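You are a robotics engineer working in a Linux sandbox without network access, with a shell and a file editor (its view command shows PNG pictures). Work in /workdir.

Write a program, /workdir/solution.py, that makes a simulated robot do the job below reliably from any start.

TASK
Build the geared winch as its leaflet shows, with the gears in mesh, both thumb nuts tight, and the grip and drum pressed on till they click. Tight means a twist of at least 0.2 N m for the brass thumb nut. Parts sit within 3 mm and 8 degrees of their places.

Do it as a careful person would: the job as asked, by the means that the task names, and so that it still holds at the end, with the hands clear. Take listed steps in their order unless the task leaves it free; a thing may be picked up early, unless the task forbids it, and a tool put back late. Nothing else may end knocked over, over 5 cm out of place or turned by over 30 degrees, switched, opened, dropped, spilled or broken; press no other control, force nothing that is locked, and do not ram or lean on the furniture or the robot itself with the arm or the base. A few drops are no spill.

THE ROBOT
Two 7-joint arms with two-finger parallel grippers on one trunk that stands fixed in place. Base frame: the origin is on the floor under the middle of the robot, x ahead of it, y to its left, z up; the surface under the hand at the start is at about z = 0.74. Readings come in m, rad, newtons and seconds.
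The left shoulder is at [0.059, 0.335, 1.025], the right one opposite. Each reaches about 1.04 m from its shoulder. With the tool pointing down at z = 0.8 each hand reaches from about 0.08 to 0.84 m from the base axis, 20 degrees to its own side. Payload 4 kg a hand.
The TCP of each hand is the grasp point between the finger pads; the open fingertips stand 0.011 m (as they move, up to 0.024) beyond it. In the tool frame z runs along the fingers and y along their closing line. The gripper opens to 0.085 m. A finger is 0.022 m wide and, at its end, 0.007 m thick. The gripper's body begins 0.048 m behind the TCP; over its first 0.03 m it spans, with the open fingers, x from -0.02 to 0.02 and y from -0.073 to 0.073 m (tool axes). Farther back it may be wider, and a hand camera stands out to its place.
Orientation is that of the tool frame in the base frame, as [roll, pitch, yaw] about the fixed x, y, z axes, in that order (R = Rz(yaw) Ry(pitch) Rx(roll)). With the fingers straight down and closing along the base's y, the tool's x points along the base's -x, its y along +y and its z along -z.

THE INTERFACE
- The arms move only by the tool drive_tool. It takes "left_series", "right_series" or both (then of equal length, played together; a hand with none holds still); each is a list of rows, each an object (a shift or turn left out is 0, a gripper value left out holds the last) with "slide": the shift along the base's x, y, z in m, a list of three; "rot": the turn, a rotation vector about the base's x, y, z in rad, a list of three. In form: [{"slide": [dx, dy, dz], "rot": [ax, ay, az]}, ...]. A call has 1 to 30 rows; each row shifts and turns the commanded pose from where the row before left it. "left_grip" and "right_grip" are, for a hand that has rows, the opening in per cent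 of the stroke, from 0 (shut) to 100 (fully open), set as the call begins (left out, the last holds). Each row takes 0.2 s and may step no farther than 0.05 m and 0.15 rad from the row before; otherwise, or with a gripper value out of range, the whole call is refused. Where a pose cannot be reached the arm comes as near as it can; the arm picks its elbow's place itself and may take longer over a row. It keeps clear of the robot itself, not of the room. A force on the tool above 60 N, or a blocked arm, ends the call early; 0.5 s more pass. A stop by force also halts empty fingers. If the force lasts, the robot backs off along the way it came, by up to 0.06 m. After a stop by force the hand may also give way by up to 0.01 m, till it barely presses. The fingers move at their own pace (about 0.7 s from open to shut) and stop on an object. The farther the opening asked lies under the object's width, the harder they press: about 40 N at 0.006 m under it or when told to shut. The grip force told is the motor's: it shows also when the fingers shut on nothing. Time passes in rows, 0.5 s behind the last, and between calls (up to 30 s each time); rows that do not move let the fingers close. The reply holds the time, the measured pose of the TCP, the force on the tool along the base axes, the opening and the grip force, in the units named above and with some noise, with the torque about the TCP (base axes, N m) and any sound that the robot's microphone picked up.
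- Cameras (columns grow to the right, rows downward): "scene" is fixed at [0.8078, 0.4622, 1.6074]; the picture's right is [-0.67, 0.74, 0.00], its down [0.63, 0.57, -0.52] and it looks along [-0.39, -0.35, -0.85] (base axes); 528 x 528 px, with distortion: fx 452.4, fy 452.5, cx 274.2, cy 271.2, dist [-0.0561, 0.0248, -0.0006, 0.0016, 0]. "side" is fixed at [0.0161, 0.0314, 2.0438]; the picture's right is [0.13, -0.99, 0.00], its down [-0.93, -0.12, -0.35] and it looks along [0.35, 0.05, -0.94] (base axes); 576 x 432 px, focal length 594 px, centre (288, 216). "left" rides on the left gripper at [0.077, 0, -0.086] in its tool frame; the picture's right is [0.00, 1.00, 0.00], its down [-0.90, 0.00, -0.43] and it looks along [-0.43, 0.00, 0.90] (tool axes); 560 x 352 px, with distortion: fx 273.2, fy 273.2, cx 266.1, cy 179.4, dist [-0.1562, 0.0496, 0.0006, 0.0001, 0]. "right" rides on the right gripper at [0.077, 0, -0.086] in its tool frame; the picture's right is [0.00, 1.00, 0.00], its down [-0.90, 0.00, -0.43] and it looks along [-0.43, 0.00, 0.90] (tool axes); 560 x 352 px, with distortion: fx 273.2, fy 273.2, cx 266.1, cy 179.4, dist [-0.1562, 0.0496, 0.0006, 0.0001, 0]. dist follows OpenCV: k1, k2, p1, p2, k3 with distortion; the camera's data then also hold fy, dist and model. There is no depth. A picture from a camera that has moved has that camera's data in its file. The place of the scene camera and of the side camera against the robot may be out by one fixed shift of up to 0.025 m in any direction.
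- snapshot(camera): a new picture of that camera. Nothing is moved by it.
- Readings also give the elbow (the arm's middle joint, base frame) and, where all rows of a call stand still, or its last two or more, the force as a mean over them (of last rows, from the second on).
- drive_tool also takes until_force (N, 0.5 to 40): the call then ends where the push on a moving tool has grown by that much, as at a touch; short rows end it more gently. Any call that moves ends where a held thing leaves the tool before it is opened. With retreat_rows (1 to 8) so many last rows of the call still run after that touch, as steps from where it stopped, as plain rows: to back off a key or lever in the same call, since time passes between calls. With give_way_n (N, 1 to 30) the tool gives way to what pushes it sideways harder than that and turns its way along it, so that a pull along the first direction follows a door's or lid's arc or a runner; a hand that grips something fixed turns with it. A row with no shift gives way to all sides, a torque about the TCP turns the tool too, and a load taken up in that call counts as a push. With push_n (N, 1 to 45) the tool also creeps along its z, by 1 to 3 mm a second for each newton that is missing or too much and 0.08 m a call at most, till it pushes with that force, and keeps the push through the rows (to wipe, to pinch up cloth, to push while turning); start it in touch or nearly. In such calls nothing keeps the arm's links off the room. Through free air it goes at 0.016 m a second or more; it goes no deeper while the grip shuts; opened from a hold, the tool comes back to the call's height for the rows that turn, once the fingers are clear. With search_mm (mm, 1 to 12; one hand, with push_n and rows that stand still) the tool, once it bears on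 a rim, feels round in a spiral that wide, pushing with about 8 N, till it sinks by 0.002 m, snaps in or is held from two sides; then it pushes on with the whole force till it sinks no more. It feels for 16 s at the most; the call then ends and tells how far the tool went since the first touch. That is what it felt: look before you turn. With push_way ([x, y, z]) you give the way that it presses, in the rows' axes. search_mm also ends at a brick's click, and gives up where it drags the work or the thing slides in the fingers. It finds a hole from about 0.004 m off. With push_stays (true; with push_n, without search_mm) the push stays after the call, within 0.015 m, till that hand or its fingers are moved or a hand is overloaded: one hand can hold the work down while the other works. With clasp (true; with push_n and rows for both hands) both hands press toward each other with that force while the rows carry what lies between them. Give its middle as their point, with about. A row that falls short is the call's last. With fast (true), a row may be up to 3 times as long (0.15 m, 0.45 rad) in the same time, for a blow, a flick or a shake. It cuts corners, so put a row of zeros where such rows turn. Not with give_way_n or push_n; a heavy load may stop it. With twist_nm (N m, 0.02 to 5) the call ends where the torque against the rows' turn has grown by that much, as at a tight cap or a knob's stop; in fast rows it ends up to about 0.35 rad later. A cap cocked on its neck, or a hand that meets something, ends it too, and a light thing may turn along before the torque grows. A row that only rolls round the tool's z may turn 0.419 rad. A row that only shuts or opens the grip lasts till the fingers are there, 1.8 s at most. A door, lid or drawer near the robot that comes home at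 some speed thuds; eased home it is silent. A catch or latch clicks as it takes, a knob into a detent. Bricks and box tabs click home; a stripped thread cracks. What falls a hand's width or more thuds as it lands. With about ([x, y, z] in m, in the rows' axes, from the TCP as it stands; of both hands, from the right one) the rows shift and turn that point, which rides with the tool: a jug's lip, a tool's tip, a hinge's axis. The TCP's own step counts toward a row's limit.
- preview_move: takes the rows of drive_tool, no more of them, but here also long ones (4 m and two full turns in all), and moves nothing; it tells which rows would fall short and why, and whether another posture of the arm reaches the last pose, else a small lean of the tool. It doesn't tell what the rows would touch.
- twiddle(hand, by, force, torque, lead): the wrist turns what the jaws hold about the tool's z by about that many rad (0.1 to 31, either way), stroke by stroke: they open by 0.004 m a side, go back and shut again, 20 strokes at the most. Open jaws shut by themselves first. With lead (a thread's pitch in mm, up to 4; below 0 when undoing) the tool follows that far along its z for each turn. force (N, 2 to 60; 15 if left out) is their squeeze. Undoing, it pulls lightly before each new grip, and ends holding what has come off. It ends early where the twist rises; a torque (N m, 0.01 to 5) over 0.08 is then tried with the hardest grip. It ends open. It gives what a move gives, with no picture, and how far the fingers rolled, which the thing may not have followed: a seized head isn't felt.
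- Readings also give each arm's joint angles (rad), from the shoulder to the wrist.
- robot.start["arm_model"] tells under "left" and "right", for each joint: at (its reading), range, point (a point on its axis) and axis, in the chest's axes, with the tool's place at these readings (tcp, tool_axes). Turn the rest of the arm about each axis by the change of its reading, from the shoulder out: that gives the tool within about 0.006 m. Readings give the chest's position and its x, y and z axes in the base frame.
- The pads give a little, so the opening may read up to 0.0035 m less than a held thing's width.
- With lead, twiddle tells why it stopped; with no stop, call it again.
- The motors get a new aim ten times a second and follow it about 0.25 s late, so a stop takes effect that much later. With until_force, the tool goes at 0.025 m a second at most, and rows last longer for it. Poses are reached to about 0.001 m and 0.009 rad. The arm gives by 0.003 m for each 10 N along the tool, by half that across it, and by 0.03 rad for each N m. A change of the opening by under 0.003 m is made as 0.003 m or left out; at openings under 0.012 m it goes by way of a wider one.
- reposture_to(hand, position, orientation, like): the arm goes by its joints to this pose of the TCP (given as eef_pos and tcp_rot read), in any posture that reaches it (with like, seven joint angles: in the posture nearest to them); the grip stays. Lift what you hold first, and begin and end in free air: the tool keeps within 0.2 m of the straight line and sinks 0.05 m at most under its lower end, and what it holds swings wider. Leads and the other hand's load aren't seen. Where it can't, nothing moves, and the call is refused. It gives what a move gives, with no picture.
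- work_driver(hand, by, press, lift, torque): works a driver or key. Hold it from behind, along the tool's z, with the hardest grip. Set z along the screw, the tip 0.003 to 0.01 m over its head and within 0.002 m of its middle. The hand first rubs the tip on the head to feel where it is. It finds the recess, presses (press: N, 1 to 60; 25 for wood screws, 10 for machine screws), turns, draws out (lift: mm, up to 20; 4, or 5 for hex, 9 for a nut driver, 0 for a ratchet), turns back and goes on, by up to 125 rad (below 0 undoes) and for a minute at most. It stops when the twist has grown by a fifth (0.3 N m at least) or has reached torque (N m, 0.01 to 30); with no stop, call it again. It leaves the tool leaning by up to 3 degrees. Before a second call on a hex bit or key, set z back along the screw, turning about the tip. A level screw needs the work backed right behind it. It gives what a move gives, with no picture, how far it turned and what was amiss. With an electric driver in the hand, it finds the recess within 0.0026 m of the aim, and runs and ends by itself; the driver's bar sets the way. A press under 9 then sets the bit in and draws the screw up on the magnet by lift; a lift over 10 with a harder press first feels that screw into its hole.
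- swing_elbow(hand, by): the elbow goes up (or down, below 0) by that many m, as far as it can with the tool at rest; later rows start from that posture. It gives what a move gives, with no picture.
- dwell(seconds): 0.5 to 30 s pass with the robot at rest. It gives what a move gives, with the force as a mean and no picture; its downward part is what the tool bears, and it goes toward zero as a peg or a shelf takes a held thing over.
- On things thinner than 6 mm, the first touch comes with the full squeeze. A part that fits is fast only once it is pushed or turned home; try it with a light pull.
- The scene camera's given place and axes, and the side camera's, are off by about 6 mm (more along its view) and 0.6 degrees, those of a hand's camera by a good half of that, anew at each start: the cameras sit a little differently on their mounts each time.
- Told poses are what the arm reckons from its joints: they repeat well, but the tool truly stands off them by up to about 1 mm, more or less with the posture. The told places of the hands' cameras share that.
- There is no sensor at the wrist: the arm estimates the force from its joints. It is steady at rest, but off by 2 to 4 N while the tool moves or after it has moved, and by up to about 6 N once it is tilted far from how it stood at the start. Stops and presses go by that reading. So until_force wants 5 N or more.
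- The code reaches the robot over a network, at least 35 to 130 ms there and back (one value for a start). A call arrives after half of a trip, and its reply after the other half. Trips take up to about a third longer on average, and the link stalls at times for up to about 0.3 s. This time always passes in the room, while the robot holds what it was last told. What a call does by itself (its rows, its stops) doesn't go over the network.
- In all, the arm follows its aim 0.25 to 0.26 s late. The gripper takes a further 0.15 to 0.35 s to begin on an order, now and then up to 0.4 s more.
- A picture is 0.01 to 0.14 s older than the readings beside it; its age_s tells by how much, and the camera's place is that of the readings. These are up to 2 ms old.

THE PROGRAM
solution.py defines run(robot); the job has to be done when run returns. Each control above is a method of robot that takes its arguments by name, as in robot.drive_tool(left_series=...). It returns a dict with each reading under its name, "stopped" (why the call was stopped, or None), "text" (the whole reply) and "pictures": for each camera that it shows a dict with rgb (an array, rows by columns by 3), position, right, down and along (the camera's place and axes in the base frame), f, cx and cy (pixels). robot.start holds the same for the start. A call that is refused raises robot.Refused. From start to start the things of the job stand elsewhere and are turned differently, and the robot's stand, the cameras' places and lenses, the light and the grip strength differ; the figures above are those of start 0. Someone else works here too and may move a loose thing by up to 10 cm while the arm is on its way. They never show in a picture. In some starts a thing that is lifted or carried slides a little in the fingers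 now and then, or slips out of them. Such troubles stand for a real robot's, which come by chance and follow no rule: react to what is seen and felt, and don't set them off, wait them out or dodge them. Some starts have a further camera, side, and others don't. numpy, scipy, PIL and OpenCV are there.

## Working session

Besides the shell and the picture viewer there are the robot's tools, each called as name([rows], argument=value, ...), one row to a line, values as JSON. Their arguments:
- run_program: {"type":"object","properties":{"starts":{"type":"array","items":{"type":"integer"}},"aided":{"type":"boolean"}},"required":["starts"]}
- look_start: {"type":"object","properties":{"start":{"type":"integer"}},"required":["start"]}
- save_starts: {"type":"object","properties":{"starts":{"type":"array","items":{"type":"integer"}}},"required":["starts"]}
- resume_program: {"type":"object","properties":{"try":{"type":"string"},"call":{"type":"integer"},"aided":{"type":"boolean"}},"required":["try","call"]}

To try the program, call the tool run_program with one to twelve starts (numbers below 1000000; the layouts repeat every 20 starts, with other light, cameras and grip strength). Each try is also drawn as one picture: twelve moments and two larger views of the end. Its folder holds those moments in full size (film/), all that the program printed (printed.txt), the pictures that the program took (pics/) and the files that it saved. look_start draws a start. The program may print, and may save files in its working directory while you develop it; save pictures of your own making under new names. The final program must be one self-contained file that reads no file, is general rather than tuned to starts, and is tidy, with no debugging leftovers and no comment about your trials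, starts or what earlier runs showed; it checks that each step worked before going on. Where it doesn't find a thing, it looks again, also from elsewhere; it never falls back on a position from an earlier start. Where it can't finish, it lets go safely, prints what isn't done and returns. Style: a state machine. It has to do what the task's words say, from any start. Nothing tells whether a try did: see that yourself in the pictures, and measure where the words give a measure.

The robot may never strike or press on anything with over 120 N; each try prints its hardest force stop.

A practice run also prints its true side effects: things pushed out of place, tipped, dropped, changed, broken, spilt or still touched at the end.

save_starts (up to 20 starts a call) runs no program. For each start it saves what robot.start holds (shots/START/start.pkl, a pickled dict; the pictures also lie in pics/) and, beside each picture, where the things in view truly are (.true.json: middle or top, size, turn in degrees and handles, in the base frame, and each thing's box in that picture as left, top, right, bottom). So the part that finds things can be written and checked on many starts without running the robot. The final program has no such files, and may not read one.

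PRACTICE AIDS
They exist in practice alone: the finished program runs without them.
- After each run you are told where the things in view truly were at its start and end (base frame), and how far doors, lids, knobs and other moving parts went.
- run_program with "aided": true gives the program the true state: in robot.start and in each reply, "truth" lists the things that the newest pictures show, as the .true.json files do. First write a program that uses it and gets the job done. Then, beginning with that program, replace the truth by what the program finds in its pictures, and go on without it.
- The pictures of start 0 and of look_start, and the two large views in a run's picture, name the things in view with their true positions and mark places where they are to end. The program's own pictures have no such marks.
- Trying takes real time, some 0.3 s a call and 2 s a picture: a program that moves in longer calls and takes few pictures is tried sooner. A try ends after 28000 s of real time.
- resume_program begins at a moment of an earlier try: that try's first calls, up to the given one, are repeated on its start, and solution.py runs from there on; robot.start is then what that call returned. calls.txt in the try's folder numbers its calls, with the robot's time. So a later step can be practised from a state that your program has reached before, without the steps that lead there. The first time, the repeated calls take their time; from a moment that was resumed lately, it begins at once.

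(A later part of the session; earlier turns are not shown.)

```bash
cd /workdir && ls && wc -l src/*.py && nproc
```

```text
ax.pkl
cal.pkl
devcfg.py
devlay.py
devlib.py
devmodel.py
devwrap.py
dv.py
e1.py
e2.py
e3.py
ed.py
exp1.py
exp2.py
exp3.py
exp4.py
exp5.py
exp6.py
exp_data.py
exp_lib.py
mk.sh
mm.sh
mock.py
mont.py
mount4.pkl
pics
runs
sh.py
shots
solution.py
src
src_bak1
src_bak2
start0
t_a.py
t_ax.py
t_b.py
t_c.py
t_cal.py
t_cal2.py
t_close.py
t_col.py
t_dims.py
t_fall.py
t_flip.py
t_h.py
t_leaf.py
t_n.py
t_neg.py
t_plan.py
t_plate.py
t_reg.py
t_riv.py
t_s.py
t_sur.py
t_tint.py
t_z.py
truth.pkl
v
  136 src/00_head.py
   44 src/10_kin.py
  111 src/20_view.py
  175 src/30_solid.py
  136 src/40_kit.py
   75 src/42_plate.py
  192 src/44_find.py
   10 src/46_check.py
   99 src/50_hand.py
  109 src/60_arm.py
  202 src/70_room.py
  437 src/80_machine.py
 1726 total
2
```

```bash
cd /workdir && cat src/00_head.py src/20_view.py src/30_solid.py
```

```text
"""Builds the geared winch of the leaflet with two arms and their hand cameras.

Lengths are in metres and poses in the base frame; the drawings of the kit and of the hand are in millimetres.
"""
import re
from collections import Counter
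from contextlib import suppress
from dataclasses import dataclass
from enum import Enum, auto
from functools import cached_property, lru_cache
from itertools import combinations, pairwise, product, takewhile

import cv2
import numpy as np
from scipy import ndimage
from scipy.optimize import least_squares, linear_sum_assignment
from scipy.spatial.transform import Rotation

MM = 1e-3
DEG = np.pi / 180
UP = np.array([0.0, 0.0, 1.0])
HANDS = ("left", "right")


# ---------------------------------------------------------------- geometry

def unit(vector):
    return np.asarray(vector, float) / np.linalg.norm(vector)


def turn(vector):
    return cv2.Rodrigues(np.asarray(vector, float))[0]


def turn_vector(matrix):
    return Rotation.from_matrix(matrix).as_rotvec()


def wrap(angle, period=2 * np.pi):
    return (angle + period / 2) % period - period / 2


def ramp(value, start, end):
    return np.clip((value - start) / (end - start), 0, 1)


def pointing_down(yaw):
    """Tool axes with the fingers down; at yaw 0 the camera is on the robot's side."""
    return turn(UP * yaw) @ np.diag([-1.0, 1.0, -1.0])


class Pose:
    def __init__(self, pos=(0, 0, 0), rot=np.eye(3)):
        self.pos, self.rot = np.array(pos, float), rot

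    def __matmul__(self, other):
        return Pose(self.apply(other.pos), self.rot @ other.rot)

    def apply(self, points):
        return np.asarray(points) @ self.rot.T + self.pos

    def inverse(self):
        return Pose(-self.pos @ self.rot, self.rot.T)

    def shifted(self, shift):
        return Pose(self.pos + shift, self.rot)

    def spun(self, angle):
        """Turned about its own z axis."""
        return Pose(self.pos, self.rot @ turn(UP * angle))

    @property
    def axis(self):
        return self.rot[:, 2]

    @property
    def tilt(self):
        return np.arccos(np.clip(self.axis[2], -1, 1))

    @property
    def heading(self):
        return np.arctan2(self.rot[1, 0] - self.rot[0, 1], self.rot[0, 0] + self.rot[1, 1])


def at_mm(x, y, z):
    return Pose(np.array([x, y, z]) * MM)


def level_grid(pose, half_x, half_y, step):
    """A grid of points on the pose's xy plane."""
    xs, ys = np.arange(-half_x, half_x + step / 2, step), np.arange(-half_y, half_y + step / 2, step)
    return pose.apply(np.stack([*np.meshgrid(xs, ys, indexing="ij"), np.zeros((len(xs), len(ys)))], -1))


class Block:
    """An obstacle: a box about its pose's origin, grown sideways by a radius (so also a cylinder)."""

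    def __init__(self, pose, half, radius=0.0):
        self.pose, self.half, self.radius = pose, np.array(half, float), radius
        reach = abs(pose.rot) @ (self.half + [radius, radius, 0])
        self.low, self.high = pose.pos - reach, pose.pos + reach

    def placed(self, pose):
        return Block(pose @ self.pose, self.half, self.radius)

    def gaps(self, points):
        """How far the points lie outside the block: sideways, and along its z."""
        x, y, z = np.moveaxis(abs((points - self.pose.pos) @ self.pose.rot) - self.half, -1, 0)
        return np.hypot(np.maximum(x, 0), np.maximum(y, 0)) + np.minimum(np.maximum(x, y), 0) - self.radius, z

    def distance(self, points):
        side, z = self.gaps(points)
        return np.hypot(np.maximum(side, 0), np.maximum(z, 0)) + np.minimum(np.maximum(side, z), 0)


def box_mm(x, y, z, radius=0.0):
    """A block from its (low, high) along each axis."""
    spans = np.array([x, y, z]) * MM
    return Block(Pose(spans.mean(1)), np.diff(spans).ravel() / 2, radius * MM)


def relief(blocks, points, margin):
    """The height of the highest upright block under each point, with the blocks grown sideways by a margin."""
    return np.max([block.high[2] * (block.gaps(points)[0] < margin) for block in blocks], axis=0)


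def clearance(blocks, points, enough):
    """The least distance between points and blocks, up to `enough`."""
    least, points = enough, points[np.argsort(points[:, 2])]
    for block in blocks:
        below = points[:np.searchsorted(points[:, 2], block.high[2] + least)]
        if len(below) and (below.min(0) < block.high + least).all() and (below.max(0) > block.low - least).all():
            least = min(least, block.distance(below).min())
            if least < 0:
                break
    return least


# ---------------------------------------------------------------- pictures

def chroma(rgb):
    """Logarithms of red over green, of blue over green and of the brightness."""
    logs = np.log(rgb + 3)
    return np.stack([logs[..., 0] - logs[..., 1], logs[..., 2] - logs[..., 1], logs.mean(-1)], -1)


def clearness(step, brightness):
    """How surely (0 to 1) a step of colour over one pixel is an edge."""
    return step**2 / (step**2 + (0.09 * (brightness + 40)) ** 2)


class View:
    """A hand camera's picture; `mount` corrects the told camera pose (shift and turn in camera axes)."""

    FINGER_ROW = 225

    def __init__(self, picture, mount=np.zeros(6), position=None):
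        self.rgb = np.asarray(picture["rgb"], np.float32)
        self.size = np.array(self.rgb.shape[1::-1])
        self.focal = np.array([picture["f"], picture.get("fy", picture["f"])])
        self.centre = np.array([picture["cx"], picture["cy"]])
        self.dist = np.array(picture.get("dist", np.zeros(5)), float)
        axes = Rotation.from_matrix(np.array([picture[k] for k in ("right", "down", "along")]).T).as_matrix()
        self.told = Pose(picture["position"] if position is None else position, axes)
        self.smooth = cv2.GaussianBlur(self.rgb, (0, 0), 0.6)
        self.chart = np.array([0.15, -0.28, 5.05])
        self.trust = np.ones(self.rgb.shape[:2], np.float32)
        self.correct(mount)

    def correct(self, mount):
        self.pos, self.axes = self.told.apply(mount[:3]), self.told.rot @ turn(mount[3:])

    def project(self, points):
        local = (points - self.pos) @ self.axes
        depth = np.maximum(local[..., 2], 1e-4)
        x, y = np.clip(local[..., 0] / depth, -3, 3), np.clip(local[..., 1] / depth, -3, 3)
        k1, k2, p1, p2, k3 = self.dist
        r2 = x * x + y * y
        gain = 1 + r2 * (k1 + r2 * (k2 + r2 * k3))
        bent = [x * gain + 2 * p1 * x * y + p2 * (r2 + 2 * x * x), y * gain + p1 * (r2 + 2 * y * y) + 2 * p2 * x * y]
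        return np.stack(bent, -1) * self.focal + self.centre

    def inside(self, pixels, border=2):
        return ((pixels > border) & (pixels < self.size - 1 - border)).all(-1)

    def shows(self, pixels, border=2):
        """Which pixels lie in the picture and clear of the open fingers."""
        between = abs(pixels[..., 0] - self.centre[0]) < 85 - border
        return self.inside(pixels, border) & (between | (pixels[..., 1] < self.FINGER_ROW - border))

    def sample(self, image, pixels):
        grid = pixels.reshape(-1, pixels.shape[-2], 2).astype(np.float32)
        values = cv2.remap(image, grid, None, cv2.INTER_LINEAR, borderMode=cv2.BORDER_REPLICATE)
        return values.reshape(pixels.shape[:-1] + image.shape[2:])

    def balance(self, board_points):
        """Take the wooden board as the colour chart, where enough of it shows."""
        pixels = self.project(board_points)
        pixels = pixels[self.shows(pixels)]
        if len(pixels) >= 100:
            seen = chroma(self.sample(self.smooth, pixels))
            self.chart = np.array([*np.median(seen[:, :2], 0), np.percentile(seen[:, 2], 70)])

    def discount(self, points):
        """Keep the edges that pass through these points from being taken for a part's."""
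        pixels = self.project(points)
        for column, row in np.round(pixels[self.inside(pixels)]).astype(int):
            self.trust[row - 1:row + 2, column - 1:column + 2] = 0.2

    @cached_property
    def tints(self):
        """For each colour of the kit, how like it each pixel is (0 to 1)."""
        colours = chroma(cv2.GaussianBlur(self.rgb, (0, 0), 0.9)) - self.chart
        red, blue, light = np.moveaxis(colours.astype(np.float32), -1, 0)
        not_green, warm = ramp(red + blue, -0.02, 0.07), ramp(red, -0.3, -0.15)
        grey = ramp(blue, 0.07, 0.17) * ramp(blue, 0.45, 0.35) * ramp(red, 0.05, -0.03) * not_green
        dark = ramp(light, -0.85, -1.1) * ramp(blue, -0.08, 0.02) * ramp(red, 0.12, 0.04) * not_green
        brown = ramp(blue, 0.0, -0.2) * ramp(light, -0.3, -0.6)
        return {
            "red": ramp(red, 0.1, 0.25) * ramp(blue, -0.08, 0.02),
            "green": ramp(red + blue, -0.2, -0.4) * ramp(red, -0.25, -0.38),
            "blue": ramp(blue, 0.37, 0.48),
            "yellow": ramp(blue, -0.17, -0.33) * warm,
            "brass": np.maximum(np.maximum(ramp(blue, -0.08, -0.25), brown) * warm, ramp(light, 0.15, 0.28)),
            "white": grey * ramp(light, -0.6, -0.25),
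            "black": np.maximum(grey * ramp(light, -0.35, -0.6), dark),
            "steel": np.maximum(grey, ramp(light, -0.15, -0.45)),
        }

    def compare(self, before, ground_points):
        """Steel mirrors what lies round it, so take for steel what an earlier picture from this place lacks."""
        pixels = [view.project(ground_points) for view in (before, self)]
        shown = self.inside(pixels[1])
        warp = cv2.findHomography(pixels[0][shown], pixels[1][shown])[0]
        then = cv2.warpPerspective(before.smooth, warp, self.size.tolist(), borderMode=cv2.BORDER_REPLICATE)
        low, high = (spread(then, np.ones((3, 3))) for spread in (cv2.erode, cv2.dilate))
        change = abs(self.smooth - np.clip(self.smooth, low, high)) / (then + 40)
        self.tints["steel"] = ramp(change.max(-1), 0.05, 0.15)

    @cached_property
    def edges(self):
        """Each pixel's edge as cosine and sine of twice its direction, weighted by how clear it is."""
        dx, dy = (cv2.Sobel(self.smooth, -1, *way, scale=1 / 8) for way in ((1, 0), (0, 1)))
        doubled = np.stack([(dx * dx - dy * dy).sum(-1), (2 * dx * dy).sum(-1)], -1)
        size = np.linalg.norm(doubled, axis=-1) + 1e-6
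        weight = clearness(np.sqrt(size), self.smooth.mean(-1)) * self.trust / size
        return cv2.GaussianBlur(doubled * weight[..., None], (0, 0), 0.7)


# ---------------------------------------------------------------- shapes, and fitting them to pictures

def circle(radius, z, count, centre=(0.0, 0.0)):
    """Points and tangents of a level circle."""
    angle = (np.arange(count) + 0.5) * 2 * np.pi / count
    cos, sin, one = np.cos(angle), np.sin(angle), np.ones(count)
    return np.c_[centre[0] + radius * cos, centre[1] + radius * sin, z * one], np.c_[-sin, cos, 0 * one]


def line(start, end, count):
    start, end = np.array(start, float), np.array(end, float)
    return start + np.outer((np.arange(count) + 0.5) / count, end - start), np.tile(unit(end - start), (count, 1))


def joined(pieces):
    return tuple(np.concatenate(column) for column in zip(*pieces))


def tooth_outline(radius, z, teeth):
    """Points and tangents on the flanks and tips of a gear; a pinion has a tooth on its x axis, a wheel a gap."""
    tooth = np.array([[-3.0, -1.62, 1, 0.05], [-1.1, -1.1, 1, 0.45], [0, 0, 0, 1], [-1.1, 1.1, -1, 0.45],
                      [-3.0, 1.62, -1, 0.05]])
    points = np.c_[radius + tooth[:, 0] * MM, tooth[:, 1] * MM, np.full(5, z)]
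    tangents = np.array([unit([a, b, 0]) for a, b in tooth[:, 2:]])
    spins = [turn(UP * 2 * np.pi * (k + 0.5 * (teeth > 12)) / teeth) for k in range(teeth)]
    return joined((points @ spin.T, tangents @ spin.T) for spin in spins)


class Solid:
    """A round part: discs (bottom, top, radius, teeth) in mm, stacked on the z axis from its foot."""

    def __init__(self, discs, bore=0.0, blind=False):
        self.discs = [(low * MM, high * MM, radius * MM, teeth) for low, high, radius, teeth in discs]
        self.height = self.discs[-1][1]
        self.radius = max(disc[2] for disc in self.discs)
        self.teeth = min((disc[3] for disc in self.discs if disc[3]), default=0)
        rims = [circle(radius, z, int(14 + 2 * radius / MM))
                for low, high, radius, teeth in self.discs if not teeth for z in (low, high)]
        rims += [circle(bore * MM, z, 24) for z in ([0.0] if blind else [0.0, self.height]) if bore]
        self.rims = [joined(rims + [tooth_outline(disc[2], disc[face], disc[3]) for disc in self.discs if disc[3]])
                     for face in (0, 1)]
        self.lumps = [np.concatenate([circle(radius - MM * bool(teeth), z, 24)[0] for z in (low, high)])
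                      for low, high, radius, teeth in self.discs]
        self.hull = np.concatenate(self.lumps)
        self.blocks = [box_mm((0, 0), (0, 0), (low, high), radius) for low, high, radius, _ in discs]

    def attitudes(self, step):
        """Ways to stand, lean and lie, about `step` apart."""
        for tilt in np.arange(0, np.pi + 1e-6, step):
            count = max(1, round(2 * np.pi * np.sin(tilt) / step))
            for bearing in np.arange(count) * 2 * np.pi / count:
                yield turn(tilt * np.array([np.cos(bearing), np.sin(bearing), 0]))

    def hides(self, points, eye):
        """Which of the points the part itself covers, seen from the eye."""
        way = eye - points
        way[:, 2] += 1e-9
        hidden = np.zeros(len(points), bool)
        nearest = -(points[:, :2] * way[:, :2]).sum(1) / ((way[:, :2] ** 2).sum(1) + 1e-12)
        for low, high, radius, teeth in self.discs:
            ends = np.sort([(z - points[:, 2]) / way[:, 2] for z in (low + 0.05 * MM, high - 0.05 * MM)], axis=0)
            at = np.clip(nearest, np.maximum(ends[0], 0), ends[1])
            gap = np.linalg.norm(points[:, :2] + at[:, None] * way[:, :2], axis=1)
            hidden |= (ends[1] > 0) & (gap < radius - (0.5 if teeth else 0.02) * MM)
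        return hidden

    def contour(self, eye):
        """Points and tangents of the edges that an eye in the part's axes sees."""
        pieces = [self.rims[int(eye[2] > 0)]]
        bearing, distance = np.arctan2(eye[1], eye[0]), np.hypot(eye[0], eye[1])
        for low, high, radius, teeth in self.discs:
            if not teeth and distance > 1.5 * radius:
                count = int((high - low) * distance / np.linalg.norm(eye) / (1.3 * MM))
                for angle in bearing + np.array([-1, 1]) * np.arccos(radius / distance) if count else ():
                    side = radius * np.array([np.cos(angle), np.sin(angle), 0])
                    pieces.append(line(side + UP * low, side + UP * high, count))
        points, tangents = joined(pieces)
        seen = ~self.hides(points, eye)
        return points[seen], tangents[seen]


class Slab:
    """A flat bar with round holes (y, radius) along its middle, in mm; its top lies at z = `top`."""

    teeth = 1

    def __init__(self, width, length, thickness, top, holes=()):
        self.half, self.height, self.radius = np.array([width, length]) * MM / 2, top * MM, width * MM / 2
        self.holes = np.array([[0, y, top] for y, _ in holes]) * MM
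        corners = np.array([[1, 1, 2], [-1, 1, 2], [-1, -1, 2], [1, -1, 2]]) * [width, length, top] * MM / 2
        sides = [line(a, b, int(np.linalg.norm(a - b) / (5 * MM))) for a, b in zip(corners, np.roll(corners, 1, 0))]
        self.edges = joined([circle(radius * MM, top * MM, 32, (0, y * MM)) for y, radius in holes] + sides)
        self.hull = np.concatenate([self.edges[0], self.edges[0] - UP * thickness * MM])
        self.lumps = [np.concatenate([corners, corners - UP * thickness * MM])]
        self.blocks = [box_mm((-width / 2, width / 2), (-length / 2, length / 2), (top - thickness, top))]

    def contour(self, eye):
        return self.edges


class Hole:
    teeth = 1

    def __init__(self, radius):
        self.edges = circle(radius * MM, 0.0, 32)

    def contour(self, eye):
        return self.edges


def edges_in(view, shape, pose):
    """The shape's visible edge points in the room, their pixels and their normals in the picture."""
    points, tangents = shape.contour(pose.inverse().apply(view.pos))
    points = pose.apply(points)
    pixels = view.project(points)
    along = view.project(points + tangents @ pose.rot.T * 0.2 * MM) - pixels
    normals = along[:, ::-1] * [1, -1] / (np.linalg.norm(along, axis=1, keepdims=True) + 1e-9)
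    seen = view.inside(pixels)
    return points[seen], pixels[seen], normals[seen]


def pixel_slopes(view, points):
    """How each point's pixel moves per metre along the base axes."""
    steps = np.eye(3) * 0.1 * MM
    return np.stack([view.project(points + s) - view.project(points - s) for s in steps], -1) / (0.2 * MM)


def nearest_edges(view, pixels, normals, reach):
    """Offset along each normal to the likeliest edge within reach (pixels), and how clear it is (0 to 1)."""
    offsets = np.arange(-reach - 1, reach + 1.01, 0.5)
    across = pixels[:, None] + normals[:, None] * offsets[:, None]
    colours = view.sample(view.smooth, across)
    slope = np.linalg.norm(colours[:, 2:] - colours[:, :-2], axis=-1)
    before, here, after = slope[:, :-2], slope[:, 1:-1], slope[:, 2:]
    brightness = colours[:, 2:-2].mean(-1)
    clear = clearness(here, brightness) * view.sample(view.trust, across[:, 2:-2]) * ((here >= before) & (here >= after))
    best = (np.sqrt(here / (brightness + 40)) * clear * np.exp(-0.5 * (offsets[2:-2] / (0.6 * reach)) ** 2)).argmax(1)
    pick = (np.arange(len(best)), best)
    bend = np.minimum(before[pick] - 2 * here[pick] + after[pick], -1e-6)
    return offsets[2:-2][best] + np.clip(0.25 * (before[pick] - after[pick]) / bend, -0.3, 0.3), clear[pick]


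def fit(shape, views, pose, slack, reaches=(3, 2, 2, 1.5, 1.5, 1.5)):
    """Move a pose until the shape's edges lie on the pictures' edges; returns it with the share that do.

    slack: how far it may stray, as shifts along and turns about the base axes.
    """
    moved, match = np.zeros(6), 0.0
    for reach in reaches:
        rows, offsets, clear = [], [], []
        for view in views:
            points, pixels, normals = edges_in(view, shape, pose)
            if len(points):
                pull = np.einsum("ni,nij->nj", normals, pixel_slopes(view, points))
                rows.append(np.c_[pull, np.cross(points - pose.pos, pull)])
                for column, values in zip((offsets, clear), nearest_edges(view, pixels, normals, reach)):
                    column.append(values)
        if not rows:
            return pose, 0.0
        rows, offsets, clear = map(np.concatenate, (rows, offsets, clear))
        stiffness = np.diag(1 / np.asarray(slack, float) ** 2)
        if not shape.teeth:
            stiffness[3:, 3:] += 1e4 * np.outer(pose.axis, pose.axis)
        step = np.zeros(6)
        for _ in range(4):
            miss = offsets - rows @ step
            weight = clear / (1 + (miss / (0.3 * reach)) ** 2) ** 2
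            step = np.linalg.solve(rows.T @ (rows * weight[:, None]) + stiffness,
                                   rows.T @ (weight * offsets) - stiffness @ moved)
        moved += step
        pose = Pose(pose.pos + step[:3], turn(step[3:]) @ pose.rot)
        match = np.mean(clear * np.exp(-0.5 * ((offsets - rows @ step) / 0.6) ** 2))
    return pose, match
```

```bash
cd /workdir && cat src/40_kit.py src/44_find.py
```

```text
# ---------------------------------------------------------------- the kit
# Its axes: the origin is the middle of the plate's top, and y runs to the DRIVE end.

TABLE_Z = 0.74
BOARD_Z = TABLE_Z + 9 * MM
PLATE_Z = BOARD_Z + 14 * MM
AXLE_Y = (54.9, 18.3, -18.3, -54.9)
STUD_Y = (100.0, -100.0)
PLATE = Slab(80, 232, 14, 0, [(y, 4.1) for y in AXLE_Y])
PLATE_HOLE = Hole(4.1)
DRIVE_LABEL = np.array([-33.5, 55.0, 0]) * MM
BOARD = Slab(310, 760, 9, 0)
BOARD_ON_PLATE = at_mm(-45, 0, -14)
RACK_SLOTS = [at_mm(-135, y, -14) for y in (164, 198, 232, 266)]
RACK_DEPTH = 13 * MM
RACKED_AXLE = Solid([(13, 37.2, 4, 0), (37.2, 38, 3.3, 0)])  # what shows of it
BRIDGE_REST = at_mm(-130, 0, -5)
SURFACES = [
    box_mm((-235, 700), (-900, 900), (-120, -23)),  # table
    box_mm((-200, 110), (-380, 380), (-60, -14)),  # board
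    box_mm((-41, 41), (-117, 117), (-60, 0)),  # plate
]
FIXTURES = [
    box_mm((-149, -121), (149, 281), (-60, -1)),  # the axles' rack
    *(box_mm((-154, -106), (y - 6, y + 6), (-60, -5)) for y in (-75, 75)),  # the bridge's rests
    *(box_mm((-48, 48), (y - 11, y + 11), (-60, -4)) for y in (-100, 100)),  # the plate's cleats
    box_mm((-36, 36), (-124, 124), (-60, -4)),
    *(box_mm((0, 0), (y, y), (0, 48), 4) for y in STUD_Y),
]
WALL = box_mm((-900, 900), (-900, -620), (-60, 900))
LITTER = box_mm((-235, 700), (-900, 900), (-120, 37))  # as high as a loose part can stand
LEAFLET = Block(Pose(rot=turn([0, 30 * DEG, 0])) @ at_mm(85, 0, 150), np.array([85, 212, 165]) * MM)
LEAFLET_UNKNOWN = box_mm((125, 400), (-600, 600), (-60, 250))


@dataclass(frozen=True)
class Waist:
    """Where a part may be held: its width and heights in mm, and the ways round it (degrees) that jaws may close.

    aside: how far from the part's axis (mm) the hand stands, along the jaws' faces.
    """
    width: float
    low: float
    high: float
    ways: range = range(0, 360, 15)
    aside: float = 0.0


@dataclass(frozen=True, eq=False)
class Kind:
    name: str
    colour: str
    shape: object
    waists: list
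    reversible: bool = False


WHEEL_RIM = Waist(51.1, 0, 8)


def plain_ring(name, colour, height, radius, bore):
    return Kind(name, colour, Solid([(0, height, radius, 0)], bore), [Waist(2 * radius, 0, height)], True)


def double_gear(colour):
    return Kind(colour + " double gear", colour, Solid([(0, 8, 25.7, 24), (8, 17, 13.9, 12)], 4.3),
                [Waist(26.9, 8, 17, range(15, 360, 30)), WHEEL_RIM])


AXLE = plain_ring("axle", "steel", 38, 4, 0)
SHORT_SPACER = plain_ring("short spacer", "white", 9, 7.75, 4.3)
TALL_SPACER = plain_ring("tall spacer", "white", 18, 7.75, 4.3)
PILLAR = plain_ring("pillar", "black", 29, 8.75, 4.3)
GREEN_GEAR, BLUE_GEAR = double_gear("green"), double_gear("blue")
PINION = Kind("red pinion", "red", Solid([(0, 8, 13.9, 12), (8, 40, 7, 0), (40, 50, 5, 0)], 4.3, True),
              [Waist(14, 8, 39)])
OUTPUT_GEAR = Kind("yellow output gear", "yellow", Solid([(0, 8, 25.7, 24), (8, 22, 7, 0), (22, 32, 5, 0)], 4.3, True),
                   [Waist(14, 8, 21), WHEEL_RIM])
BRIDGE = Kind("bridge", "white", Slab(28, 226, 7, 7, [(100, 4.55), (54.9, 7.6), (-54.9, 7.6), (-100, 4.55)]),
              [Waist(28, 0, 7, range(90, 360, 180), aside) for aside in (0, 30, 55, 95)])
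NUT = Kind("thumb nut", "brass", Solid([(0, 4, 8, 0), (4, 13, 12.75, 0)], 4.0), [Waist(25.5, 4, 13)])
GRIP = Kind("red grip", "red", Solid([(0, 14.8, 14.8, 0), (14.8, 16, 13.6, 0)], 5.2, True), [Waist(29.6, 1, 15)])
DRUM = Kind("drum", "yellow", Solid([(0, 3, 16.8, 0), (3, 19, 11.5, 0), (19, 22, 16.8, 0)], 5.2, True),
            [Waist(33.6, 0, 22)])
LOOK_ALIKES = [(SHORT_SPACER, TALL_SPACER), (PINION, GRIP), (OUTPUT_GEAR, DRUM, NUT)]


@dataclass(frozen=True, eq=False)
class Step:
    """A part's place on the plate (mm): the heights of its foot where it meets its peg, rests and is home."""
    kind: Kind
    y: float
    entry: float
    rest: float
    home: float
    meshes: bool = False
    fastening: str = ""


STEPS = [
    *(Step(AXLE, y, 0, -11, -11) for y in AXLE_Y),
    Step(SHORT_SPACER, AXLE_Y[2], 27, 0, 0),
    Step(TALL_SPACER, AXLE_Y[3], 27, 0, 0),
    Step(PINION, AXLE_Y[0], 27, 0, 0),
    Step(GREEN_GEAR, AXLE_Y[1], 27, 0, 0, meshes=True),
    Step(BLUE_GEAR, AXLE_Y[2], 27, 9, 9, meshes=True),
    Step(OUTPUT_GEAR, AXLE_Y[3], 27, 18, 18, meshes=True),
    *(Step(PILLAR, y, 48, 0, 0) for y in STUD_Y),
    Step(BRIDGE, 0, 50, 29, 29),
    *(Step(NUT, y, 48, 43, 36, fastening="screw") for y in STUD_Y),
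    Step(GRIP, AXLE_Y[0], 50, 43, 42, fastening="press"),
    Step(DRUM, AXLE_Y[3], 50, 43, 42, fastening="press"),
]


@dataclass(eq=False)
class Part:
    kind: Kind
    pose: Pose

    @property
    def middle(self):
        return self.pose.apply(UP * self.kind.shape.height / 2)

    def distance(self, point):
        return np.linalg.norm((self.middle - point)[:2])

    @property
    def hull(self):
        return self.pose.apply(self.kind.shape.hull)

    @property
    def blocks(self):
        return [block.placed(self.pose) for block in self.kind.shape.blocks]


# ---------------------------------------------------------------- finding the parts

FAINT = 0.25  # a score up to this tells of no part
FAIR = 0.35  # a score from this on is acted upon
CLEAR = 0.6  # a score from this on needs no second look
LEANING = np.array([3 * MM, 3 * MM, 2 * MM, 0.2, 0.2, 0.2])
RESTING = np.array([3 * MM, 3 * MM, 1e-6, 1e-5, 1e-5, 0.2])


def board_grid(plate):
    """Points on the bare board."""
    grid = level_grid(plate @ BOARD_ON_PLATE, 145 * MM, 370 * MM, 5 * MM).reshape(-1, 3)
    return grid[(abs(plate.inverse().apply(grid)[:, :2]) > [50 * MM, 130 * MM]).any(1)]


def allow_for_board(view, plate):
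    view.balance(board_grid(plate))
    corners = (plate @ BOARD_ON_PLATE).apply(BOARD.lumps[0][:4])
    view.discount(np.concatenate([line(a, b, 700)[0] for a, b in zip(corners, np.roll(corners, 1, 0))]))


def mosaic(views, colour, grid):
    """The mean likeness to a colour, at the grid's points, in the views that show them."""
    total, count = np.zeros(grid.shape[:2], np.float32), np.full(grid.shape[:2], 1e-3, np.float32)
    for view in views:
        pixels = view.project(grid)
        shown = view.shows(pixels)
        total += view.sample(view.tints[colour], pixels) * shown
        count += shown
    return total / count


def white_pattern(views, frame, half_sizes, stencil, headings):
    """(score, pose) where a stencil of +1 for white and -1 for not white, in cells of 2 mm, fits best."""
    grid = level_grid(frame, *half_sizes, 2 * MM)
    white, side = mosaic(views, "white", grid), int(np.hypot(*stencil.shape)) | 1
    weights = np.where(stencil > 0, 1 / (stencil > 0).sum(), -1 / (stencil < 0).sum()).astype(np.float32)
    found, centre = [], (np.array(stencil.shape[::-1]) - 1) / 2
    for heading in headings:
        warp = cv2.getRotationMatrix2D(centre.tolist(), heading / DEG, 1.0)
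        warp[:, 2] += side // 2 - centre
        score = cv2.filter2D(white, -1, cv2.warpAffine(weights, warp, (side, side)), borderType=cv2.BORDER_CONSTANT)
        at = np.unravel_index(score.argmax(), score.shape)
        found.append((score[at], Pose(grid[at], frame.rot).spun(heading)))
    return max(found, key=lambda pair: pair[0])


def find_leaflet(views, plate):
    """The pose of the leaflet's foot (x into the leaflet), or None."""
    stencil = np.pad(np.ones((6, 210)), ((6, 0), (6, 6)), constant_values=-1)
    score, pose = white_pattern(views, plate @ at_mm(230, 0, -23), (0.13, 0.5), stencil, np.arange(-30, 31) * DEG)
    return pose if score > 0.4 else None


def blobs(kind, views, room):
    """Places where a patch of the part's colour and size stands out, clearest first."""
    grid = level_grid(room.plate @ at_mm(20, 0, 0), 0.25, 0.6, 2 * MM)
    grid[..., 2] = relief(room.supports(kind), grid, 0) + 7 * MM
    likeness = mosaic(views, kind.colour, grid)
    size = 0.6 * kind.shape.radius / (2 * MM)
    score = cv2.GaussianBlur(likeness, (0, 0), size) - cv2.GaussianBlur(likeness, (0, 0), 2.2 * size)
    peaks = (score > 0.06) & (score == ndimage.maximum_filter(score, 9))
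    return grid[peaks][np.argsort(-score[peaks])]


def agreement(view, kind, pose, shifts):
    """How well the picture's colours and edges agree with the part, for each shift of its pose."""
    middle = Part(kind, pose).middle
    moves = view.project(middle + shifts) - view.project(middle)
    lumps = [np.clip(view.project(pose.apply(lump)), -50, view.size + 50) for lump in kind.shape.lumps]
    corner = np.floor(np.concatenate(lumps).min(0)).astype(int) - 6
    size = np.ceil(np.concatenate(lumps).max(0)).astype(int) + 7 - corner
    body = np.zeros(size[::-1], np.uint8)
    for lump in lumps:
        cv2.fillConvexPoly(body, cv2.convexHull(np.round((lump - corner) * 16).astype(np.int32)), 1, shift=4)
    ring = cv2.dilate(body, cv2.getStructuringElement(cv2.MORPH_ELLIPSE, (9, 9))) - body
    stencil = np.zeros((*body.shape, 3), np.float32)
    stencil[..., 0] = 0.5 * (body / body.sum() - ring / ring.sum())
    _, pixels, normals = edges_in(view, kind.shape, pose)
    doubled = np.c_[normals[:, 0] ** 2 - normals[:, 1] ** 2, 2 * normals[:, 0] * normals[:, 1]]
    columns, rows = np.clip(np.round(pixels - corner).astype(int), 0, size - 1).T
    np.add.at(stencil[..., 1:], (rows, columns), doubled / max(len(pixels), 1))
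    first = np.floor(moves.min(0)).astype(int)
    window = (size + np.ceil(moves.max(0)).astype(int) - first + 1).tolist()
    cut = np.c_[np.eye(2), -(corner + first)]
    evidence = np.dstack([cv2.warpAffine(image, cut, window) for image in (view.tints[kind.colour], view.edges)])
    return view.sample(cv2.matchTemplate(evidence, stencil, cv2.TM_CCORR), moves - first)


def best_shift(kind, views, pose, shifts):
    """(score, pose) after the shift at which the part agrees best with the views."""
    score = np.mean([agreement(view, kind, pose, shifts) for view in views], axis=0)
    return score.max(), pose.shifted(shifts[score.argmax()])


def guesses(kind, views, room, near, reach, step):
    """(score, pose) for each attitude of a round part that rests within `reach` of a place, best first."""
    spread = level_grid(Pose(), reach, reach, 0.8 * MM).reshape(-1, 3)
    levels = product((room.fixed(SURFACES), room.supports(kind)), (-6 * MM, 3 * MM))
    shifts = np.unique(np.concatenate([spread + np.outer(relief(blocks, near + spread, margin) - BOARD_Z, UP)
                                       for blocks, margin in levels]), axis=0)
    found = []
    for rot in kind.shape.attitudes(step):
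        if not kind.reversible or rot[2, 2] > -1e-6:
            foot = near - rot[:, 2] * kind.shape.height / 2
            pose = Pose([*foot[:2], BOARD_Z - (kind.shape.hull @ rot[2]).min()], rot)
            found.append(best_shift(kind, views, pose, shifts))
    return sorted(found, key=lambda pair: -pair[0])


def refine(kind, views, pose, slack):
    """(score, pose) after fitting the part's edges, for a gear over all ways that its teeth may stand."""
    shape = kind.shape
    for _ in range(2 if shape.teeth > 1 else 0):
        starts = [pose.spun(k * 2 * np.pi / 96) for k in range(96 // shape.teeth)]
        pose, _ = max((fit(shape, views, start, slack, (4, 3, 2)) for start in starts), key=lambda pair: pair[1])
    pose, match = fit(shape, views, pose, slack)
    return match + 0.5 * best_shift(kind, views, pose, np.zeros((1, 3)))[0], pose


def overlap(part, supports):
    """How much less likely (0 to 1) a part is for reaching into what it rests on."""
    return ramp(-clearance(supports, part.hull, 0), 2 * MM, 12 * MM)


def pinpoint(kind, views, room, rough):
    """(score, exact pose) of such a part where a rough one lies; on level ground it hardly leans."""
    supports = room.supports(kind)
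    if kind is BRIDGE:
        levels = np.unique(relief(supports, rough.hull, 3 * MM))
        starts = [Pose([*rough.pose.pos[:2], z], turn(UP * rough.pose.heading)) for z in levels]
        trials = [(fit(kind.shape, views, pose, slack, (8, 6, 4, 3))[0], slack)
                  for pose in starts for slack in (RESTING, LEANING)]
    else:
        ranked = [pose for _, pose in guesses(kind, views, room, rough.middle, 14 * MM, 15 * DEG)]
        trials = [(pose, LEANING) for pose in ranked[:6]]
        for tilt in (0, np.pi / 2, np.pi):
            trials += [(pose, RESTING) for pose in ranked if abs(pose.tilt - tilt) < 0.01][:1]
    fitted, odds, lengths = [], [], []
    for start, slack in trials:
        score, pose = refine(kind, views, start, slack)
        part = Part(kind, pose)
        level = np.ptp([relief(supports, part.hull, margin) for margin in (0, 2 * MM)]) < MM
        fitted.append((score - overlap(part, supports), pose))
        odds.append((0.2 if level else 0.08) * (slack is RESTING) - 0.15 * (pose.tilt > 2))
        lengths.append(sum(len(edges_in(view, kind.shape, pose)[0]) for view in views) + 1)
    weights = np.sqrt(np.array(lengths) / max(lengths))
    return fitted[np.argmax(np.array([score - 0.4 for score, _ in fitted]) * weights + odds)]


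def identify(rough, views, room, wanted):
    """(score, exact pose) of a part; the score is 0 where another of the wanted kinds fits the pictures better."""
    kind = rough.kind
    if room.is_racked(rough):
        taken = hole_is_open(views, rough.pose.pos + UP * RACK_DEPTH)
        return float(not taken), fit(RACKED_AXLE, views, rough.pose, RESTING)[0]
    score, pose = pinpoint(kind, views, room, rough)
    rivals = [rival for group in LOOK_ALIKES if kind in group for rival in group if rival in wanted - {kind}]
    return score * all(pinpoint(rival, views, room, rough)[0] < score + 0.1 for rival in rivals), pose


def sightings(kind, views, room):
    """(score, part) for all that may be a part of this kind in a survey, away from known things of its colour."""
    if kind is BRIDGE:
        stencil = np.pad(np.ones((14, 113)), 4, constant_values=-1)
        frame = room.plate @ at_mm(-60, 0, 0)
        score, top = white_pattern(views, frame, (0.26, 0.4), stencil, np.arange(-90, 90, 2) * DEG)
        return [(score, Part(kind, top.shifted(-UP * 5 * MM)))]
    known = [part for part in [*room.built.values(), *room.loose] if part.kind.colour == kind.colour]
    blocks = [room.things()[0], *(block for part in known for block in part.blocks)]
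    column, found = np.outer(np.arange(-10, 50, 10), UP * MM), []
    for place in [place for place in blobs(kind, views, room) if clearance(blocks, place + column, 1) > 4 * MM][:12]:
        showing = [view for view in views if view.shows(view.project(place), 15)]
        showing.sort(key=lambda view: np.linalg.norm(view.pos - place))
        if showing:
            score, pose = guesses(kind, showing[:3], room, place, 10 * MM, 30 * DEG)[0]
            found.append((score - overlap(Part(kind, pose), room.supports(kind)), Part(kind, pose)))
    return found


def likeliest(kinds, seen):
    """One part for each of the kinds, each at a place of its own, chosen from (score, part) pairs."""
    places, best = [], {}
    for score, part in sorted(seen, key=lambda pair: -pair[0]):
        place = next((k for k, other in enumerate(places) if other.distance(part.middle) < 17 * MM), len(places))
        places += [part] * (place == len(places))
        best.setdefault((part.kind, place), (score, part))
    scores = np.array([[best.get((kind, place), [0])[0] for place in range(len(places))] for kind in kinds], ndmin=2)
    pairs = zip(*linear_sum_assignment(np.where(scores > FAINT, scores, 0), maximize=True))
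    return [best[kinds[row], place][1] for row, place in pairs if scores[row, place] > FAINT]
```

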